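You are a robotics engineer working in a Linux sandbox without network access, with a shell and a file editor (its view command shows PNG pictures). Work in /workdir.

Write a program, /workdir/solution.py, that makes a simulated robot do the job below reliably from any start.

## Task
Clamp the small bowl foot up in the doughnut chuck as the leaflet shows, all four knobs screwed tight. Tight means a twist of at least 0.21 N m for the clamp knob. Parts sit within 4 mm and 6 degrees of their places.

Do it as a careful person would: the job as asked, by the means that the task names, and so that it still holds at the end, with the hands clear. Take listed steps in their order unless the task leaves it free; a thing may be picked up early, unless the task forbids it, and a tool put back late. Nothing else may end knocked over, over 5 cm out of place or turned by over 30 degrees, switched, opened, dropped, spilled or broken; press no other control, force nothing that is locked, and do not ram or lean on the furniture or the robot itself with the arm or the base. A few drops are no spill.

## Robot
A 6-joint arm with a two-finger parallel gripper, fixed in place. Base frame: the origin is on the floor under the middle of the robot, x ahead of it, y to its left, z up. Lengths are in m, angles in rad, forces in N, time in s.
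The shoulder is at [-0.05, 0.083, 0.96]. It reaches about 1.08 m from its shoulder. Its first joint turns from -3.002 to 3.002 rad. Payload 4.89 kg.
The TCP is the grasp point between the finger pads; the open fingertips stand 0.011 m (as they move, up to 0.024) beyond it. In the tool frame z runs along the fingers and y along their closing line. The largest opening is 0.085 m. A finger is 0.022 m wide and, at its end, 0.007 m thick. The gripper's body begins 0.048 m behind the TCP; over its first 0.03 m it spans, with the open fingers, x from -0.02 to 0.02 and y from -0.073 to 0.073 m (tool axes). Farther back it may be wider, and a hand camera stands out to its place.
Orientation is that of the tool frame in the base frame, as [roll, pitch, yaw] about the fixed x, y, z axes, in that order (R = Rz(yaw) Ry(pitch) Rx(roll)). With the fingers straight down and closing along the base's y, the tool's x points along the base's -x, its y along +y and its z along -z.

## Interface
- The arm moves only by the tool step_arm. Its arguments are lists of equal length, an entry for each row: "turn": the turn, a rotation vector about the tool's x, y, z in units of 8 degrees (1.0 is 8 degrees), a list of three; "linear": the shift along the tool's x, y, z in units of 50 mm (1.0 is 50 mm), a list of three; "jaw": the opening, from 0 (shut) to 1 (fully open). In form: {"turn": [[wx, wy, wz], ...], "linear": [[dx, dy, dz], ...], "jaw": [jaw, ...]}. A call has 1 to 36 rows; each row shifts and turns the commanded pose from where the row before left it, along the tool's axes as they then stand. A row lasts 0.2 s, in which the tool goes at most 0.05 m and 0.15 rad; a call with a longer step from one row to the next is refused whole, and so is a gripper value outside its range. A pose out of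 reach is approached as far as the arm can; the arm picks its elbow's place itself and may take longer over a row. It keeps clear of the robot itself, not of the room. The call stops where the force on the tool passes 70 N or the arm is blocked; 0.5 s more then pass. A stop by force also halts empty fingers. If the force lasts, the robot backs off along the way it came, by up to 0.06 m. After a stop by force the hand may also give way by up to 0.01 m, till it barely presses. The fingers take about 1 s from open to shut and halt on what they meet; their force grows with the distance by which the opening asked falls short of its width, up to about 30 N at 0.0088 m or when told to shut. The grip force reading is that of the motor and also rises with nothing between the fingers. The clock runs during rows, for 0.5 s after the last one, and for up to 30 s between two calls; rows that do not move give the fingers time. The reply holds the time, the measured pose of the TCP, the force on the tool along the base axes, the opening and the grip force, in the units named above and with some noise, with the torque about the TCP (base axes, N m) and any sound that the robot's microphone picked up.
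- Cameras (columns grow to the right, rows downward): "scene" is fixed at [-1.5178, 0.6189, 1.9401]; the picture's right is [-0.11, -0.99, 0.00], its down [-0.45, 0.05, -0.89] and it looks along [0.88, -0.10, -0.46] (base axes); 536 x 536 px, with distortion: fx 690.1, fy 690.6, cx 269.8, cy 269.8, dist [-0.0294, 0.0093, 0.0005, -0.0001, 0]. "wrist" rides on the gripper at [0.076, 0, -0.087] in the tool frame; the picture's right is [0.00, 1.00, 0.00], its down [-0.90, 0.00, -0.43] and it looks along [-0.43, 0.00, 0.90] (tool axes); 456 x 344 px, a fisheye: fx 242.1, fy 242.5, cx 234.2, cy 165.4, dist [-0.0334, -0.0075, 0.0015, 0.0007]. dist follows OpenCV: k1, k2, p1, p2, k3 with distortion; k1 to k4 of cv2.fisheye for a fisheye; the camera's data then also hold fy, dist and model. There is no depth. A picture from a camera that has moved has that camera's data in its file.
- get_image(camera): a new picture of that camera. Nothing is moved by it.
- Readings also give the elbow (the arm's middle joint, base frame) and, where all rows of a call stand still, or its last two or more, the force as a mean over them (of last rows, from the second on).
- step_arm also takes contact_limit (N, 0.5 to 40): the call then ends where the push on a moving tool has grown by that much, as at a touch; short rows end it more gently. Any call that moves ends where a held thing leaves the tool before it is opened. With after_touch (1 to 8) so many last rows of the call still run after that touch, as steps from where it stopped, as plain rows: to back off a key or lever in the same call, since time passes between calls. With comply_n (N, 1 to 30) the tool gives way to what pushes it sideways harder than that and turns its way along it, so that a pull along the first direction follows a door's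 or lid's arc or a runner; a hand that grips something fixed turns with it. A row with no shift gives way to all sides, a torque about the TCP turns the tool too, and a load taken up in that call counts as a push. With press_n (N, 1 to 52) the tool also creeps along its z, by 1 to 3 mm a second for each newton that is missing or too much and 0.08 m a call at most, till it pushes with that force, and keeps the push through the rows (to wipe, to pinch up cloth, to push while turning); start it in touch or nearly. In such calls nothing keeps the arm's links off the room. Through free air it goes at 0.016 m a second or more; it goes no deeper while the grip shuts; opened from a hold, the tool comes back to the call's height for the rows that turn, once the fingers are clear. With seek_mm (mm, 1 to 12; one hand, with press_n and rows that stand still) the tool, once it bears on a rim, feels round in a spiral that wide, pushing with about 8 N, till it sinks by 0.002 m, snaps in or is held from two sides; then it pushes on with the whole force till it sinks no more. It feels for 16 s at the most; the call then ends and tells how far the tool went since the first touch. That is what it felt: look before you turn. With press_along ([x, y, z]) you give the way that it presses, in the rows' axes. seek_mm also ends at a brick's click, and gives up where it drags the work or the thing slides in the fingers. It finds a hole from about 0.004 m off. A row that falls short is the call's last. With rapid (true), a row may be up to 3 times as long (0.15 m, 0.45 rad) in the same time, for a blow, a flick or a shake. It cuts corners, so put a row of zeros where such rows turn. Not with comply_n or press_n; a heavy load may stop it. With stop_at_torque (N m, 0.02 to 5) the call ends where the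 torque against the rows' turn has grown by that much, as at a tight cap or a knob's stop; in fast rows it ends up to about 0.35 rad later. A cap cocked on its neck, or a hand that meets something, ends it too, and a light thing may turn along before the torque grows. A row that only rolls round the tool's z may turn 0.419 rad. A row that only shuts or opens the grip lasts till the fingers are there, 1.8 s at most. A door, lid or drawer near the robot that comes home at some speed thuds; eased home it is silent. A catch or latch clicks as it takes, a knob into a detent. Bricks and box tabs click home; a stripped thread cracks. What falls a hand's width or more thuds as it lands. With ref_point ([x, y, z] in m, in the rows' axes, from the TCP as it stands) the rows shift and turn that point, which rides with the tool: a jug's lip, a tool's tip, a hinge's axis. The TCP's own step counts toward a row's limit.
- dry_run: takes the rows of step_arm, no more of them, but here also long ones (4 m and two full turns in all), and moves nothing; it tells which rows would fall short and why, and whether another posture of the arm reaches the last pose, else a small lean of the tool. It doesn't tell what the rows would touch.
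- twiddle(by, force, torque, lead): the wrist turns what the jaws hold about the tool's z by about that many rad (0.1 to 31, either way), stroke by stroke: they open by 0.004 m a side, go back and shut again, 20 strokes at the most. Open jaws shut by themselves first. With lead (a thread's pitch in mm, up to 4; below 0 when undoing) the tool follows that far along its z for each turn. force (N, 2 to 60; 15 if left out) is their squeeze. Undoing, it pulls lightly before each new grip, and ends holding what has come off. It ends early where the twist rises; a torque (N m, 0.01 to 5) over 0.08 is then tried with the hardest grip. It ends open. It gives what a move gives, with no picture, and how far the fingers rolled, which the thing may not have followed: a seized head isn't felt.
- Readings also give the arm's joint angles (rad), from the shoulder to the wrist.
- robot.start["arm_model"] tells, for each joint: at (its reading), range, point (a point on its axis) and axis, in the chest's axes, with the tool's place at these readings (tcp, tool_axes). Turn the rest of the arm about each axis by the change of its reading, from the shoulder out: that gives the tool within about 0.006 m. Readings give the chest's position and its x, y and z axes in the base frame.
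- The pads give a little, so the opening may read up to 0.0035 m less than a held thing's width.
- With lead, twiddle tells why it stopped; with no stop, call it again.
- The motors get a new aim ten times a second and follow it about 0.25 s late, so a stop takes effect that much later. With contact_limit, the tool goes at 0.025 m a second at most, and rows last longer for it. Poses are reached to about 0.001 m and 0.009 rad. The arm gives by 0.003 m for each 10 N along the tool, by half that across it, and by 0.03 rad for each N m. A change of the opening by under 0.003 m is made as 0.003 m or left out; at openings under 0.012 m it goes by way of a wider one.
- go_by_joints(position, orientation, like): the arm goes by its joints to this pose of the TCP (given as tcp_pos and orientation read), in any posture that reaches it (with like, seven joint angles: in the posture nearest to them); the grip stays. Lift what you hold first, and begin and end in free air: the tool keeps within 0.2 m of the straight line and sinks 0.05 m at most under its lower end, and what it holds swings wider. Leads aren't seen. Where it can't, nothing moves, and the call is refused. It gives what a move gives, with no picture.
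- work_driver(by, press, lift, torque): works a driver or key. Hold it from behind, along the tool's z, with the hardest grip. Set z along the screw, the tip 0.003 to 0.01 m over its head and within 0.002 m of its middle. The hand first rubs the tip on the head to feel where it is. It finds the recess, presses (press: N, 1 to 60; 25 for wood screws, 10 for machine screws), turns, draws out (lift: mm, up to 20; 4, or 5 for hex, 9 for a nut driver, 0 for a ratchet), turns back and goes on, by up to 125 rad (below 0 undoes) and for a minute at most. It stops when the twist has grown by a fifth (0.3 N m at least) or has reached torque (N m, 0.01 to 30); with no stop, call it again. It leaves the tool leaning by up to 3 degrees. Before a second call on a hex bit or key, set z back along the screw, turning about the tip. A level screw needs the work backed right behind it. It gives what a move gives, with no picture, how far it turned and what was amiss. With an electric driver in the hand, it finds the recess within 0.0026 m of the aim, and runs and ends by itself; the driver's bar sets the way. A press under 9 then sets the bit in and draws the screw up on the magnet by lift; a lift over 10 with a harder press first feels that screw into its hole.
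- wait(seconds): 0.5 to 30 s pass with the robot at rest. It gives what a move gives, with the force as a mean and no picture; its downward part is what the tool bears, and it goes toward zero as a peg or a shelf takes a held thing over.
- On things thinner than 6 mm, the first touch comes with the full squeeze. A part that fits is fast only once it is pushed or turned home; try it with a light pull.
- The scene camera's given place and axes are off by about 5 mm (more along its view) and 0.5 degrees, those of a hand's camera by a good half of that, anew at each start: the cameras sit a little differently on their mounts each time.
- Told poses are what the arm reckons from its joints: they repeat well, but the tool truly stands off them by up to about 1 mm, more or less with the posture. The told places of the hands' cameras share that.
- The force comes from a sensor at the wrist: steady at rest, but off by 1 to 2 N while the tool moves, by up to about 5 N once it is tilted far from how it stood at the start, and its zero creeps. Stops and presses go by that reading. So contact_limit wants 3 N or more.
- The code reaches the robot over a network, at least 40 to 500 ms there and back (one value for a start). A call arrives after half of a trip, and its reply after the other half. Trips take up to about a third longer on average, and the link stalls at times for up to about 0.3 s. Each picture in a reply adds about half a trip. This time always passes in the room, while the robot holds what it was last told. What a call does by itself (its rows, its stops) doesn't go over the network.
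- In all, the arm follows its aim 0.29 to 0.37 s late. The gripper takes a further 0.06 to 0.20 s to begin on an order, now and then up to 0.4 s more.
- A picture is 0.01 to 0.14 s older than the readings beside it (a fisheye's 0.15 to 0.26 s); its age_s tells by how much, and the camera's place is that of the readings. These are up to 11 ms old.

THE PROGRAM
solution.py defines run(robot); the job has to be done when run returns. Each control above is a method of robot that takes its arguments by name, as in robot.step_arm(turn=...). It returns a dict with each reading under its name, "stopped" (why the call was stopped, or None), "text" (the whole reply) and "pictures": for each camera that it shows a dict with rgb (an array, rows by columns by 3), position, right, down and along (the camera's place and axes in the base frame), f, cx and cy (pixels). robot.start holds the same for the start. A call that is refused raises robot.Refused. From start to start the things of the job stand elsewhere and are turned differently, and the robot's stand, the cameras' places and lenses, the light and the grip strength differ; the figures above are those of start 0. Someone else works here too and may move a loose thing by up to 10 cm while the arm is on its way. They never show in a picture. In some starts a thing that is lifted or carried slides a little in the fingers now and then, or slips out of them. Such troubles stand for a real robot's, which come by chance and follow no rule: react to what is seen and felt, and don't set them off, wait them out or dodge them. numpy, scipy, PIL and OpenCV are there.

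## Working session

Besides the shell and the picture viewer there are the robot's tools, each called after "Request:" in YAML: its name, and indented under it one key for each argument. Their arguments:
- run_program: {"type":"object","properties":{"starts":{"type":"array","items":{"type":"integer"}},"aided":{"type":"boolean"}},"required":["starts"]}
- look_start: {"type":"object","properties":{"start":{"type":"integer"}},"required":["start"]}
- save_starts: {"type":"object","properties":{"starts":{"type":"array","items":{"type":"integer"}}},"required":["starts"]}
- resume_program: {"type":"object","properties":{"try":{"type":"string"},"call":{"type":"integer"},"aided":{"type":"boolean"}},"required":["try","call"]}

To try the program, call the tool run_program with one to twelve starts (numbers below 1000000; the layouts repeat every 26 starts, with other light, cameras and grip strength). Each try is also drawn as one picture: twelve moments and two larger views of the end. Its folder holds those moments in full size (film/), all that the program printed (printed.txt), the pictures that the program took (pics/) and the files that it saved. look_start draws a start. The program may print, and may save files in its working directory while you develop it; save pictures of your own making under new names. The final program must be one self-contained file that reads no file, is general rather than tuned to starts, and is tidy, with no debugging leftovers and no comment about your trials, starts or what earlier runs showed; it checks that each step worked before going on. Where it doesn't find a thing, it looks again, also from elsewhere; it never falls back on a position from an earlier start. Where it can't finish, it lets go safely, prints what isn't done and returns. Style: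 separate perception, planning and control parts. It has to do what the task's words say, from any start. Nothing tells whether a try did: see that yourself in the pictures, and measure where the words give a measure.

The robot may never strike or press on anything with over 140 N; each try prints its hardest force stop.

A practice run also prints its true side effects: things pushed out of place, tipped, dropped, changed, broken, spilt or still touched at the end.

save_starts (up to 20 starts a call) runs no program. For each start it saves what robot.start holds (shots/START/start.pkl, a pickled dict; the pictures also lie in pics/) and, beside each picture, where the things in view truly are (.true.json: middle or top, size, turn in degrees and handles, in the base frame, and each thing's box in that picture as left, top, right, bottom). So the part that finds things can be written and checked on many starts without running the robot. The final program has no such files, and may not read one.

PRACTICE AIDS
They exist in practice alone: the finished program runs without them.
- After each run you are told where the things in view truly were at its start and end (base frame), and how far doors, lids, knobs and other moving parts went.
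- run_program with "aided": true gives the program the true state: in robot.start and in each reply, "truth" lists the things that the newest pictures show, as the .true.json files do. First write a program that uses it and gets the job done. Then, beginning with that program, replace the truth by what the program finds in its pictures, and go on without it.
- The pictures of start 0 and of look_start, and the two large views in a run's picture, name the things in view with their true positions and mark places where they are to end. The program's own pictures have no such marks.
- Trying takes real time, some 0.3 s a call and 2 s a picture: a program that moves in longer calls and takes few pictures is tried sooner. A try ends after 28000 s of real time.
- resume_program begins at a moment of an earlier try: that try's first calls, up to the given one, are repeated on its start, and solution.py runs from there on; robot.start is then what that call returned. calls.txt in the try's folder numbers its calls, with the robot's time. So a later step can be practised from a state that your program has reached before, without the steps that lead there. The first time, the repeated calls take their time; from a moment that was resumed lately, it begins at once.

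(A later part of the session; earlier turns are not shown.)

```bash
cd /workdir; wc -l src/*.py dev/hook.py dev/drop.py; cat src/00_head.py src/05_dims.py src/10_camera.py
```

```text
   116 src/00_head.py
   111 src/05_dims.py
   183 src/10_camera.py
   118 src/12_bench.py
   110 src/14_edges.py
    56 src/16_fit.py
   169 src/17_parts.py
   103 src/18_fallen.py
   108 src/20_scene.py
    74 src/30_kin.py
   125 src/32_space.py
   281 src/34_plan.py
   116 src/40_arm.py
   338 src/50_job.py
    63 dev/hook.py
    18 dev/drop.py
  2089 total
"""Clamp the small bowl, foot up, in the doughnut chuck.

The leaflet's order: centring block, rim pad, bowl, cork collar, four stop
sleeves, clamp ring, four clamp knobs.

The file has four parts: perception (pictures to places), planning (places to
poses and paths), control (poses to calls of the robot) and the job itself.
Lengths are in metres, angles in radians, forces in newtons.
"""
from contextlib import suppress
from dataclasses import dataclass, replace
from functools import cached_property, lru_cache
from itertools import product

import cv2
import numpy as np
from scipy import ndimage
from scipy.optimize import least_squares
from scipy.spatial.transform import Rotation

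UP = np.array([0.0, 0.0, 1.0])
BENCH_Z = 0.74


class Trouble(Exception):
    """A step did not work; the message says what was seen or felt."""


class Slipped(Trouble):
    """The part that was held is no longer in the fingers."""


class Hopeless(Trouble):
    """Trying again would not help."""


def unit(vector):
    return vector / np.maximum(np.linalg.norm(vector, axis=-1, keepdims=True), 1e-12)


def wrap(angle, period=2 * np.pi):
    return (angle + period / 2) % period - period / 2


def heading(angle):
    """Level unit vector (or vectors) at this angle from the base's x."""
    return np.stack([np.cos(angle), np.sin(angle), np.zeros_like(angle)], -1)


def bearing(vector):
    return np.arctan2(vector[1], vector[0])


def at_height(point, z):
    return np.array([point[0], point[1], z])


def apart(a, b):
    """Level distance between two points."""
    return float(np.hypot(a[0] - b[0], a[1] - b[1]))


def angle_between(a, b):
    return float(np.arctan2(np.linalg.norm(np.cross(a, b)), a @ b))


def turn(rotation_vector):
    return Rotation.from_rotvec(rotation_vector).as_matrix()


def turn_vector(matrix):
    return Rotation.from_matrix(matrix).as_rotvec()


@dataclass
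class Pose:
    """Place and axes of the tool in the base frame."""
    p: np.ndarray
    R: np.ndarray

    @staticmethod
    def hand(p, yaw, lean=0.0):
        """Fingers down, camera facing `yaw`; `lean` swings the fingertips that way."""
        down = np.diag([-1.0, 1.0, -1.0])
        return Pose(np.array(p, float), turn(UP * yaw) @ down @ turn([0, -lean, 0]))

    @property
    def yaw(self):
        return bearing(self.R[:, 1]) - np.pi / 2

    def shifted(self, shift):
        return Pose(self.p + shift, self.R)

    def nudged(self, twist):
        """Shifted by twist[:3] and turned about its own origin by twist[3:], both in base axes."""
        return Pose(self.p + twist[:3], turn(twist[3:]) @ self.R)

    def near(self, other, distance, angle):
        return np.linalg.norm(self.p - other.p) < distance and np.trace(self.R.T @ other.R) > 1 + 2 * np.cos(angle)

    def __matmul__(self, other):
        return Pose(self.to_base(other.p), self.R @ other.R)

    def inverse(self):
        return Pose(-self.p @ self.R, self.R.T)

    def to_base(self, points):
        return self.p + np.asarray(points) @ self.R.T

    def to_tool(self, points):
        return (np.asarray(points) - self.p) @ self.R


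def standing(place, yaw=0.0):
    """Frame of a thing that stands level."""
    return Pose(np.array(place, float), turn(UP * yaw))


# ------------------------------------------------------------------- the parts

# Tints of the materials (see `tint`), as differences from the bench's green.
WOOD = np.array([0.232, -0.225, 0.3])
PALE_WOOD = np.array([0.195, -0.188, 0.2])
RUBBER = np.array([-0.24, 0.37, -0.17])
CORK = np.array([0.36, -0.34, 0.19])
CHERRY = np.array([0.49, -0.31, -0.15])
RED = np.array([1.0, 0.06, -0.5])
PAPER = np.array([0.10, 0.055, 0.35])
STEEL = np.array([0.1, 0.06, 0.3])

# The chuck's frame lies in the middle of its disc's top, with a stud on its x axis.
CHUCK_Z, CHUCK_RADIUS, CHUCK_THICKNESS = BENCH_Z + 0.056, 0.096, 0.018
STUDS = 0.079 * heading(np.arange(4) * np.pi / 2)
STUD_RADIUS, STUD_HEIGHT, PIN_HEIGHT = 0.004, 0.084, 0.015


@dataclass(frozen=True, eq=False)
class Kind:
    """A turned part; its frame lies in the middle of its underside."""
    name: str
    material: np.ndarray
    profile: tuple
    bore: float = 0.0

    @property
    def radius(self):
        return max(radius for radius, _ in self.profile)

    @property
    def height(self):
        return self.profile[-1][1]


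BLOCK = Kind("centring block", PALE_WOOD,
             ((0.048, 0), (0.048, 0.014), (0.036, 0.028), (0.016, 0.028), (0.016, 0.040)))
PAD = Kind("rim pad", RUBBER, ((0.068, 0), (0.068, 0.008)), bore=0.049)
BOWL = Kind("bowl", CHERRY, ((0.0554, 0), (0.0554, 0.012), (0.053, 0.024), (0.0487, 0.035), (0.0415, 0.046),
                             (0.022, 0.046), (0.022, 0.060)))
COLLAR = Kind("cork collar", CORK, ((0.044, 0), (0.044, 0.008)), bore=0.023)
SLEEVE = Kind("stop sleeve", STEEL, ((0.0094, 0), (0.0094, 0.062)), bore=0.0045)
RING = Kind("clamp ring", WOOD, ((0.092, 0), (0.092, 0.012)), bore=0.034)
KNOB = Kind("clamp knob", RED, ((0.011, 0), (0.011, 0.006), (0.0153, 0.007), (0.0153, 0.018)), bore=0.0036)
RING_HOLE, KNOB_MOUTH = 0.005, 0.0044
THREAD, LEAD = 0.008, 0.00125   # how far a knob is screwed down, and by how much in one turn
DISC = Kind("chuck", WOOD, ((CHUCK_RADIUS, 0), (CHUCK_RADIUS, CHUCK_THICKNESS)))
STUD = Kind("stud", STEEL, ((STUD_RADIUS, 0), (STUD_RADIUS, STUD_HEIGHT)))

# The leaflet's order, and for each part the places of its underside in the chuck's frame.
SEATS = {BLOCK: [0 * UP], PAD: [0 * UP], BOWL: [0.008 * UP], COLLAR: [0.054 * UP], SLEEVE: list(STUDS),
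         RING: [0.062 * UP], KNOB: list(STUDS + 0.074 * UP)}
PARTS = tuple(SEATS)
FLAT, SYMMETRIC = (PAD, COLLAR, RING), (PAD, COLLAR, RING, SLEEVE)


@dataclass(eq=False)
class Thing:
    kind: Kind
    frame: Pose

    @property
    def middle(self):
        return self.frame.to_base(UP * self.kind.height / 2)

    @property
    def tilt(self):
        return angle_between(self.frame.R[:, 2], UP)

    @property
    def on_its_side(self):
        return self.kind in (SLEEVE, KNOB) and abs(np.cos(self.tilt)) < 0.7

    @property
    def stands_on_bench(self):
        return self.tilt < 0.001 and abs(self.frame.p[2] - BENCH_Z) < 0.0005

    def flipped(self):
        """The same body, taken to stand on its other end."""
        return Thing(self.kind, self.frame @ Pose(UP * self.kind.height, np.diag([1.0, -1.0, -1.0])))

    def resting(self):
        """Its stable poses on the bench at about this place."""
        kind, place, yaw = self.kind, at_height(self.middle, BENCH_Z), bearing(self.frame.R[:, 2])
        upright = Thing(kind, standing(place))
        spins = {KNOB: np.arange(8) * np.pi / 4, SLEEVE: (0, 0.3, -0.3)}.get(kind, ())
        lying = [along(kind, place + UP * kind.radius, heading(yaw + spin)) for spin in spins]
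        return [upright] + [upright.flipped()] * (kind not in SYMMETRIC) + lying

    def surface(self, faces=True):
        """Points about 10 mm apart on the part's flank, and on the faces of a flat one."""
        profile = np.array(self.kind.profile)
        if faces and self.kind in FLAT:
            profile = np.array([(self.kind.bore, 0), *profile, (self.kind.bore, self.kind.height)])
        steps = np.r_[0, np.cumsum(np.linalg.norm(np.diff(profile, axis=0), axis=1))]
        marks = np.union1d(steps, np.arange(0, steps[-1], 0.012))
        rings = zip(np.interp(marks, steps, profile[:, 0]), np.interp(marks, steps, profile[:, 1]))
        return self.frame.to_base(np.concatenate([circle(radius, height, max(8, int(radius * 700)))[0]
                                                  for radius, height in rings]))


def frames_along(axes):
    """Rotation matrices whose z lies along these directions."""
    side = unit(np.cross(axes, [0.31, 0.95, 0.02]))
    return np.stack([side, np.cross(axes, side), axes], -1)


def along(kind, middle, axis):
    return Thing(kind, Pose(middle - axis * kind.height / 2, frames_along(axis)))


# ------------------------------------------------------------------ perception

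CAMERA, CAMERA_AXIS, OPEN = np.array([0.076, 0.0, -0.087]), np.array([-0.43, 0.0, 0.9]), 0.085


def finger_reach(gap):
    """How far the fingertips stand beyond the TCP; they swing on parallel links."""
    return np.sqrt(0.0572 ** 2 - (gap / 2 - 0.0049) ** 2) - 0.0318


def hand_boxes(gap):
    """The gripper as boxes (low corner, high corner) in the tool frame."""
    tip, half = finger_reach(gap), gap / 2
    boxes = [((-0.020, -0.045, -0.098), (0.020, 0.045, -0.050))]
    for x, y0, y1, z0, z1 in ((0.011, half, half + 0.009, tip - 0.005, tip),
                              (0.011, half, half + 0.014, tip - 0.039, tip - 0.005),
                              (0.014, half - 0.002, half + 0.031, -0.050, tip - 0.039),
                              (0.020, max(half - 0.012, 0.009), half + 0.012, -0.050, tip - 0.050),
                              (0.011, 0.045, max(0.066, half + 0.031), -0.085, -0.042)):
        boxes += [((-x, y0, z0), (x, y1, z1)), ((-x, -y1, z0), (x, -y0, z1))]
    return np.array(boxes)


def tint(rgb):
    """Log red/green, log blue/green and log green: a colour cast only shifts these."""
    logs = np.log(np.maximum(rgb, 0) + 4.0)
    return np.stack([logs[..., 0] - logs[..., 1], logs[..., 2] - logs[..., 1], logs[..., 1]], -1)


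def in_sight(points, eye, screens):
    """Which points are not hidden from the eye by any of these level discs (middle, radius)."""
    to_eye, clear = eye - points, np.ones(points.shape[:-1], bool)
    for middle, radius in screens:
        rise = middle[2] - points[..., 2]
        crossing = points[..., :2] + to_eye[..., :2] * (rise / to_eye[..., 2])[..., None]
        clear &= (rise < 0.002) | (np.sum((crossing - middle[:2]) ** 2, -1) > (radius + 0.002) ** 2)
    return clear


def look_up(image, spots):
    """An image's values between its pixels; 0 outside it."""
    flat = spots.reshape(-1, 2).astype(np.float32)
    values = cv2.remap(image, np.resize(flat, (len(flat) // 1024 + 1, 1024, 2)), None, cv2.INTER_LINEAR)
    return values.reshape(-1, *image.shape[2:])[:len(flat)].reshape(*spots.shape[:-1], *image.shape[2:])


class View:
    """A picture with its camera.

    `mount` corrects the camera's told place and axes. `screens` are level discs
    (middle, radius) that are known to hide what lies behind them.
    """

    def __init__(self, picture, mount=None, tool=None, gap=None):
        self.rgb, self.screens = picture["rgb"].astype(np.float32), []
        self.mount = np.zeros(6) if mount is None else mount
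        self.tool, self.gap = tool, gap
        # Taken from the tool's pose, a hand camera's place agrees best with where the fingers are.
        self.told_place = np.array(picture["position"], float) if tool is None else tool.to_base(CAMERA)
        axes = np.array([picture["right"], picture["down"], picture["along"]], float)
        self.told_axes = Rotation.from_matrix(axes.T).as_matrix()
        self.focal = np.array([picture["f"], picture["fy"]], float)
        self.centre = np.array([picture["cx"], picture["cy"]], float) - 0.5
        self.dist = np.array(picture["dist"], float)
        self.fisheye = picture["model"] == "fisheye"
        self.usable = self._usable_pixels()

    @property
    def place(self):
        return self.told_place + self.told_axes @ self.mount[:3]

    @property
    def axes(self):
        return self.told_axes @ turn(self.mount[3:])

    def _usable_pixels(self):
        """1 where a pixel shows the room, 0 on the picture's border and on the gripper."""
        height, width = self.rgb.shape[:2]
        usable = np.zeros((height, width), np.float32)
        usable[2:-2, 2:-2] = 1
        if self.tool is None:
            return usable
        spots = np.moveaxis(np.mgrid[0:width:2, 0:height:2], 0, -1) + 0.5
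        hidden = np.linalg.norm(spots - self.centre, axis=-1) > self.focal[0]
        eye, rays = self.tool.to_tool(self.place), self.rays(spots) @ self.tool.R + 1e-12
        margin = 0.0015 if self.mount.any() else 0.004
        for low, high in hand_boxes(self.gap):
            near, far = (low - margin - eye) / rays, (high + margin - eye) / rays
            hidden |= np.minimum(near, far).max(-1) < np.maximum(near, far).min(-1)
        return usable * ~np.kron(hidden.T, np.ones((2, 2), bool))[:height, :width]

    def _bend(self, value):
        """The lens's distortion of an angle (fisheye) or a slope (plain lens)."""
        k = self.dist
        return value * np.polyval([k[3], k[2], k[1], k[0], 1] if self.fisheye else [k[4], k[1], k[0], 1], value ** 2)

    def rays(self, spots):
        flat = (np.asarray(spots, float) - self.centre) / self.focal
        bent = np.maximum(np.linalg.norm(flat, axis=-1, keepdims=True), 1e-9)
        straight = bent
        for _ in range(5):
            straight = straight * bent / self._bend(straight)
        angle = straight if self.fisheye else np.arctan(straight)
        return np.concatenate([flat / bent * np.sin(angle), np.cos(angle)], -1) @ self.axes.T

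    def project(self, points):
        local = (np.asarray(points, float) - self.place) @ self.axes
        flat, depth = local[..., :2], local[..., 2:]
        radius = np.maximum(np.linalg.norm(flat, axis=-1, keepdims=True), 1e-12)
        angle = np.arctan2(radius, depth)
        bent = self._bend(np.minimum(angle, 1.6) if self.fisheye else np.tan(np.minimum(angle, 1.1)))
        return flat / radius * bent * self.focal + self.centre

    def pixels(self, spots):
        """Colours at picture positions, and whether each is a usable one."""
        return look_up(self.rgb, spots), look_up(self.usable, spots) > 0.99

    def on_level(self, z):
        """For each pixel, where its ray comes down to this height (far off if it never does)."""
        rays = self.rays(np.moveaxis(np.indices(self.usable.shape)[::-1], 0, -1))
        return self.place + rays * (z - self.place[2]) / np.minimum(rays[..., 2:], -0.01)

    def cover(self, thing):
        """Mask of the pixels that a thing covers."""
        def rim(radius, height):
            return np.round(self.project(thing.frame.to_base(circle(radius, height, 36)[0]))).astype(np.int32)

        mask, kind = np.zeros(self.usable.shape, np.uint8), thing.kind
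        if (thing.middle - self.place) @ self.axes[:, 2] > 0:
            for low, high in zip(kind.profile, kind.profile[1:]):
                cv2.fillConvexPoly(mask, cv2.convexHull(np.concatenate([rim(*low), rim(*high)])), 1)
            if kind in FLAT:
                holes = [cv2.fillPoly(np.zeros_like(mask), [rim(kind.bore, end)], 1) for end in (0, kind.height)]
                mask[(holes[0] & holes[1]) > 0] = 0
        return mask > 0

    @cached_property
    def well_inside(self):
        return cv2.erode(self.usable, np.ones((25, 25))) > 0

    def shows(self, points, tool=None):
        """From 0 to 1, how well this camera would show points were the tool at `tool`: best near by and from above."""
        motion = self.tool @ (tool or self.tool).inverse()
        eye = motion.to_tool(self.place)
        spots = np.clip(self.project(motion.to_base(points)), 0, np.array(self.usable.shape[::-1]) - 1).astype(int)
        distance = np.linalg.norm(eye - points, axis=-1)
        seen = self.well_inside[spots[:, 1], spots[:, 0]] & (distance < 0.42) & in_sight(points, eye, self.screens)
        return seen * np.interp((eye[2] - points[:, 2]) / distance, (0.3, 0.72), (0, 1))

    def sample(self, points):
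        colours, seen = self.pixels(self.project(points))
        return colours, seen & in_sight(points, self.place, self.screens)


class Grid:
    """Level square cells round a point; the first index runs along `yaw`."""

    def __init__(self, middle, half_length, half_width, cell, yaw=0.0):
        self.middle, self.cell = at_height(middle, 0.0), cell
        self.axes = heading(np.array([yaw, yaw + np.pi / 2]))
        self.half = np.round(np.array([half_length, half_width]) / cell).astype(int)
        self.shape = tuple(2 * self.half + 1)

    def point(self, index, z):
        return self.middle + (np.asarray(index) - self.half) * self.cell @ self.axes + z * UP

    def points(self, z):
        return self.point(np.moveaxis(np.indices(self.shape), 0, -1), z)

    def index(self, points):
        return (np.asarray(points) - self.middle) @ self.axes.T / self.cell + self.half

    def ring_mean(self, values, inner, outer):
        """For each cell, the mean of `values` over a ring round it (a disc for inner <= 0)."""
        size = int(outer / self.cell) + 1
        radius = np.hypot(*np.mgrid[-size:size + 1, -size:size + 1])
        kernel = np.clip(outer / self.cell - radius + 0.5, 0, 1)
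        if inner > 0:
            kernel *= np.clip(radius - inner / self.cell + 0.5, 0, 1)
        return cv2.filter2D(values.astype(np.float32), -1, (kernel / kernel.sum()).astype(np.float32),
                            borderType=cv2.BORDER_CONSTANT)
```

```bash
cd /workdir; cat src/50_job.py
```

```text
# --------------------------------------------------------------------- the job

class Job:
    """Takes the leaflet's steps in their order, checks each, and mends what goes wrong."""

    TORQUE = 0.32

    def __init__(self, robot):
        self.start, self.kinematics = robot.start, Kinematics(robot.start)
        self.arm = Arm(robot, self.kinematics)
        self.scene = self.planner = self.camera = None
        self.load, self.last_seen = None, None

    def do(self):
        self.survey()
        self.persist(self.clear_chuck_side)
        for kind in PARTS:
            self.persist(lambda: self.seat_all(kind))
        self.persist(self.check_knobs)
        self.stand_clear()

    def persist(self, step, tries=10):
        for left in reversed(range(tries)):
            try:
                return step()
            except Trouble as trouble:
                if not left or isinstance(trouble, Hopeless):
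                    raise
                print(f"Trying again: {trouble}.")
                self.free_hand()

    # Looking

    def look(self):
        view = self.arm.look()
        view.screens = self.scene.screens()
        return view

    def sight_chuck(self):
        """Rough place of the chuck, from the first pictures or from turning the hand where it stands."""
        arm, home = self.arm, self.arm.pose
        views = [View(self.start["pictures"]["scene"]), View(self.start["pictures"]["wrist"], arm.mount, home, arm.gap)]
        for swerve in (0, 0.9, -0.9, None):
            tinted = [(view, bench_tint(view)) for view in views]
            middle, score = max([spot_chuck(*pair) for pair in tinted if pair[1] is not None] + [(None, 0.0)],
                                key=lambda found: found[1])
            if score > 0.3:
                return middle
            if swerve is not None:
                arm.travel(Pose.hand(home.p, bearing(home.p) + swerve, 0.3))
                views = [arm.look()]
        raise Trouble("the chuck is nowhere in sight")

    def survey(self):
        """Measures chuck and bench from several sides, and notes all that stands on the bench."""
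        arm, middle = self.arm, self.sight_chuck()
        arm.open_to(OPEN)
        arm.travel(Pose.hand(at_height(middle - 0.12 * heading(bearing(middle)), 1.1), bearing(middle)))
        first = arm.look()
        green = bench_tint(first)
        if green is None:
            raise Trouble("no bench in view")
        middle = spot_chuck(first, green)[0]
        yaw = bench_facing(first, green, middle)
        around, views = standing(at_height(middle, 0.0), yaw), []
        for place, swerve in (((0, -0.2, 1.0), 0), ((0.01, -0.02, 0.96), -1.2), ((0.03, 0, 0.94), 0),
                              ((0.01, 0.02, 0.96), 1.2), ((0, 0.2, 1.0), 0), ((0, 0.45, 1.0), 0)):
            arm.travel(self.kinematics.within_reach(Pose.hand(around.to_base(place), yaw + swerve)))
            views.append(arm.look())
        chuck = measure_chuck(views[:5], middle, green)
        self.scene = Scene(PartFinder(green), measure_bench([first, *views[::2], views[-1]], green, chuck.p, yaw), chuck)
        self.planner, self.camera = Planner(self.kinematics, self.scene), views[-1]
        for view in views:
            view.screens = self.scene.screens()
        self.scene.update(views)
        self.scene.note_clutter(views)

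    def look_from(self, pose):
        self.go(pose)
        self.arm.open_to(OPEN)
        return self.look()

    def search(self, kind):
        """Looks from new places, first round where a part was last seen, till none of this kind is missing."""
        scene, followed = self.scene, []
        points = scene.resting_places(kind)
        near = scene.chuck.p if self.last_seen is None else self.last_seen
        unseen = 0.1 + np.exp(-np.sum((points - near)[:, :2] ** 2, 1) / 0.15 ** 2)
        for count in range(24):
            if kind not in scene.missing():
                break
            view = self.look_from(self.planner.best_view(kind, self.camera, points, unseen))
            unseen *= 0.9 * 0.05 ** view.shows(points)
            scene.update([view])
            fresh = [lead for lead in leads(kind, view, scene)
                     if sum(lead.passes(point) < 0.02 for point in followed) <= count // 8]
            for lead in sorted(fresh[:4], key=lambda lead: apart(lead.point, near))[:2]:
                if kind in scene.missing():
                    followed.append(lead.point)
                    scene.examine(lead, [view] + [self.look_from(pose) for pose in self.planner.views_round(lead)])
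            if count == 5:
                scene.fallen = None
        scene.fallen = None

    # Moving parts

    def go(self, pose):
        load = None
        if self.load:
            sunk = self.load.surface() - slack(self.load.kind) * UP @ pose.R
            load = np.concatenate([self.load.surface(), sunk])
        self.arm.travel(*self.planner.space().route(self.arm.aim, pose, self.arm.gap, load)[1:])

    def take(self, pick):
        """Looks at the part once more, grips it and lifts it clear."""
        arm, kind = self.arm, pick.thing.kind
        self.last_seen = pick.thing.middle
        self.go(pick.hover)
        arm.open_to(pick.gap)
        self.scene.update([self.look()], pick.thing.middle)
        pick = self.planner.adjusted(pick)
        if pick is None:
            raise Trouble(f"the {kind.name} is not where it was, or something has come in its way")
        arm.travel(pick.hover, step=0.01)
        try:
            arm.reach_for(pick.grip.p)
            arm.shut_on(HOLDS[kind].width)
        except Trouble:
            self.planner.failed.append(pick.grip)
            self.scene.fallen = kind if arm.gap > 0.004 else None
            arm.open_to(pick.gap)
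            arm.travel(pick.hover, step=0.012)
            raise
        finally:
            self.scene.loose.remove(pick.thing)
        self.load = Thing(kind, arm.pose.inverse() @ pick.frame)
        for pose in pick.exits[:-1]:
            arm.creep(pose.p, 15)
        arm.travel(pick.exits[-1], step=0.02)
        self.check_load()

    def check_load(self):
        """Measures anew how the part lies in the fingers."""
        match = self.scene.finder.fit_held(self.look(), self.load, slack(self.load.kind))
        if match.good:
            self.load = Thing(self.load.kind, self.arm.pose.inverse() @ match.thing.frame)

    def height_over(self, goal):
        return (self.arm.pose @ self.load.frame).p[2] - goal.p[2]

    def hover_over(self, goal, rise):
        self.arm.align((goal @ self.load.frame.inverse()).shifted(UP * rise), self.load.frame.p)

    def lower(self, goal, enough):
        """Lowers the part by feel; True if it came to rest no more than `enough` over the goal."""
        for limit in (4, 6):
            touched = self.arm.feel(-UP * (self.height_over(goal) + 0.005), limit)
            if self.height_over(goal) < enough:
                return touched or self.arm.feel(-UP * 0.008)
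        return False

    def bring(self, goals):
        """Carries the part to over the best of these frames, and returns that frame."""
        kind, held = self.load.kind, self.load.frame
        goal = self.planner.best_goal(self.planner.space(), kind, held, goals)
        if goal is None:
            raise Trouble(f"the hand has no room to put the {kind.name} down")
        self.go((goal @ held.inverse()).shifted(UP * self.planner.entry(kind, goal)))
        return goal

    def let_go(self, goal):
        arm, kind, hold = self.arm, self.load.kind, HOLDS[self.load.kind]
        rise = self.planner.entry(kind, goal) - self.height_over(goal)
        if goal.p[2] > CHUCK_Z - 0.005:
            arm.creep(arm.aim.p + hold.ease * UP, 15)
        self.load, self.last_seen = None, goal.p
        arm.open_to(hold.width + hold.spare)
        arm.creep(arm.aim.p + rise * UP, 10)

    def set_down(self, goals):
        """Puts the part on the bench; unless it came down upright and where expected, it has to be looked for."""
        kind, goal = self.load.kind, self.bring(goals)
        self.arm.feel(-UP * (self.height_over(goal) + 0.04))
        thing, as_expected = Thing(kind, goal), abs(self.height_over(goal)) < 0.004
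        self.let_go(goal)
        if as_expected and thing.stands_on_bench:
            self.scene.loose.append(thing)
        else:
            self.scene.fallen = kind

    def free_hand(self):
        """After a trouble: whatever is still in the fingers goes back on the bench."""
        if self.load and self.arm.held_width:
            kind, place = self.load.kind, self.arm.pose.to_base(self.load.middle)
            for spot in self.planner.free_spots(self.planner.space(), kind, place):
                try:
                    return self.set_down([standing(spot, spin) for spin in SPINS])
                except Trouble as trouble:
                    print(f"While putting the {kind.name} down: {trouble}.")
                    if not self.arm.held_width:
                        break
            else:
                raise Hopeless(f"no place to put the {kind.name} down")
        if self.load:
            self.scene.fallen = self.load.kind
            self.last_seen, self.load = self.arm.pose.to_base(self.load.middle), None

    # The leaflet's steps

    def clear_chuck_side(self):
        """Small parts that the growing stack would shut in are moved out beforehand."""
        for _ in range(8):
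            for kind in self.scene.missing():
                self.search(kind)
            pick = self.planner.early_shift()
            if pick is None:
                return
            self.take(pick)
            self.set_down(pick.goals)

    def seat_all(self, kind):
        shifts = 0
        while True:
            self.search(kind)
            if not self.scene.free_seats(kind):
                return
            if not self.scene.loose_of(kind):
                raise Hopeless(f"a {kind.name} is nowhere to be seen")
            pick = self.planner.next_pick(kind)
            shifts += not pick.seats_it
            if shifts > 8:
                raise Hopeless(f"the {kind.name} can't be brought to where it can be taken")
            self.take(pick)
            if pick.seats_it:
                self.seat(self.bring(pick.goals))
            else:
                self.set_down(pick.goals)

    def seat(self, goal):
        """Fits the held part onto its seat, which it hangs over, and checks the result."""
        kind = self.load.kind
        entry = self.planner.entry(kind, goal)
        for attempt in range(4):
            self.check_load()
            self.hover_over(goal, entry)
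            if self.insert(goal):
                break
            self.arm.creep(self.arm.aim.p + UP * (entry - self.height_over(goal)), 15)
        else:
            raise Trouble(f"the {kind.name} does not go onto its seat")
        if kind is KNOB:
            self.load, self.last_seen = None, goal.p
            self.tighten(goal.p, THREAD)
        else:
            self.let_go(goal)
        self.confirm(Thing(kind, goal))

    def insert(self, goal):
        """Lowers the part onto its seat, feeling round if it lands on a pin or stud; True if it went on."""
        arm, kind = self.arm, self.load.kind
        for second in (False, True):
            if kind is KNOB:
                self.lower(goal, THREAD + 0.004)
                if arm.feel(UP * 0.005, 5):
                    return True
            elif self.lower(goal, HOLDS[kind].drop + 0.006 + slack(kind) * (kind is SLEEVE)):
                return True
            if second or kind not in (BLOCK, SLEEVE, KNOB):
                return False
            arm.seek()

    def tighten(self, seat, rise):
        """Screws down the knob between the fingers, which stands so far over its seat."""
        arm, tool_z = self.arm, seat[2] + HOLDS[KNOB].tips + finger_reach(HOLDS[KNOB].width)
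        for angle in (3, 20, 20, 20, 20, 20):
            rolled, tight = arm.screw(angle, self.TORQUE, LEAD)
            rise = max(rise - rolled * LEAD / (2 * np.pi), 0.0)
            if tight:
                break
            arm.align(Pose.hand(at_height(seat, tool_z + rise), arm.pose.yaw), np.zeros(3))
        arm.creep(arm.aim.p + 0.03 * UP, 10)
        if not tight:
            raise Trouble("the knob does not get tight")

    def confirm(self, thing):
        """Takes a part for seated once a picture shows it on its seat."""
        match = self.scene.finder.fit_free([self.look()], thing)
        if thing.kind not in (BLOCK, SLEEVE) and not (match.good and self.scene.is_on_seat(match.thing)):
            self.scene.fallen = thing.kind
            raise Trouble(f"the {thing.kind.name} is not seen to sit on its seat")
        self.scene.seated.append(thing)

    def check_knobs(self):
        """Once all are on, each knob is tried again, crosswise."""
        scene, hold = self.scene, HOLDS[KNOB]
        self.seat_all(KNOB)
        for seat in scene.chuck.to_base(SEATS[KNOB])[[0, 2, 1, 3]]:
            knob = min(scene.seated, key=lambda thing: np.linalg.norm(thing.frame.p - seat))
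            grip = Pose.hand(at_height(seat, knob.frame.p[2] + hold.tips + finger_reach(hold.width)), scene.bench.yaw)
            self.go(grip.shifted(0.03 * UP))
            self.arm.open_to(hold.width + hold.spare)
            scene.seated.remove(knob)
            self.last_seen = seat
            self.arm.creep(grip.p, 6)
            self.tighten(seat, knob.frame.p[2] - seat[2])
            self.confirm(Thing(KNOB, standing(seat)))

    def stand_clear(self):
        bench = self.scene.bench
        self.go(Pose.hand(bench.frame.to_base([-0.12, 0.1, 0.32]), bench.yaw))

    def give_up(self):
        """Puts down what is held, where it is if nowhere else, and takes the hand away."""
        try:
            self.free_hand()
        except Trouble:
            self.arm.feel(-UP * (self.arm.pose.p[2] - BENCH_Z))
            self.load = None
            self.arm.open_to(self.arm.gap + OPENING)
        if self.scene:
            self.stand_clear()

    def left_to_do(self):
        kinds = [kind for kind in PARTS if self.scene is None or self.scene.free_seats(kind)]
        return ", ".join(kind.name for kind in kinds) or "the last check of the knobs"


def run(robot):
    job = Job(robot)
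    try:
        job.do()
        print("Done: the bowl is clamped and all four knobs are tight.")
    except Trouble as trouble:
        print(f"Stopped: {trouble}. Not done: {job.left_to_do()}.")
        with suppress(Trouble):
            job.give_up()
```

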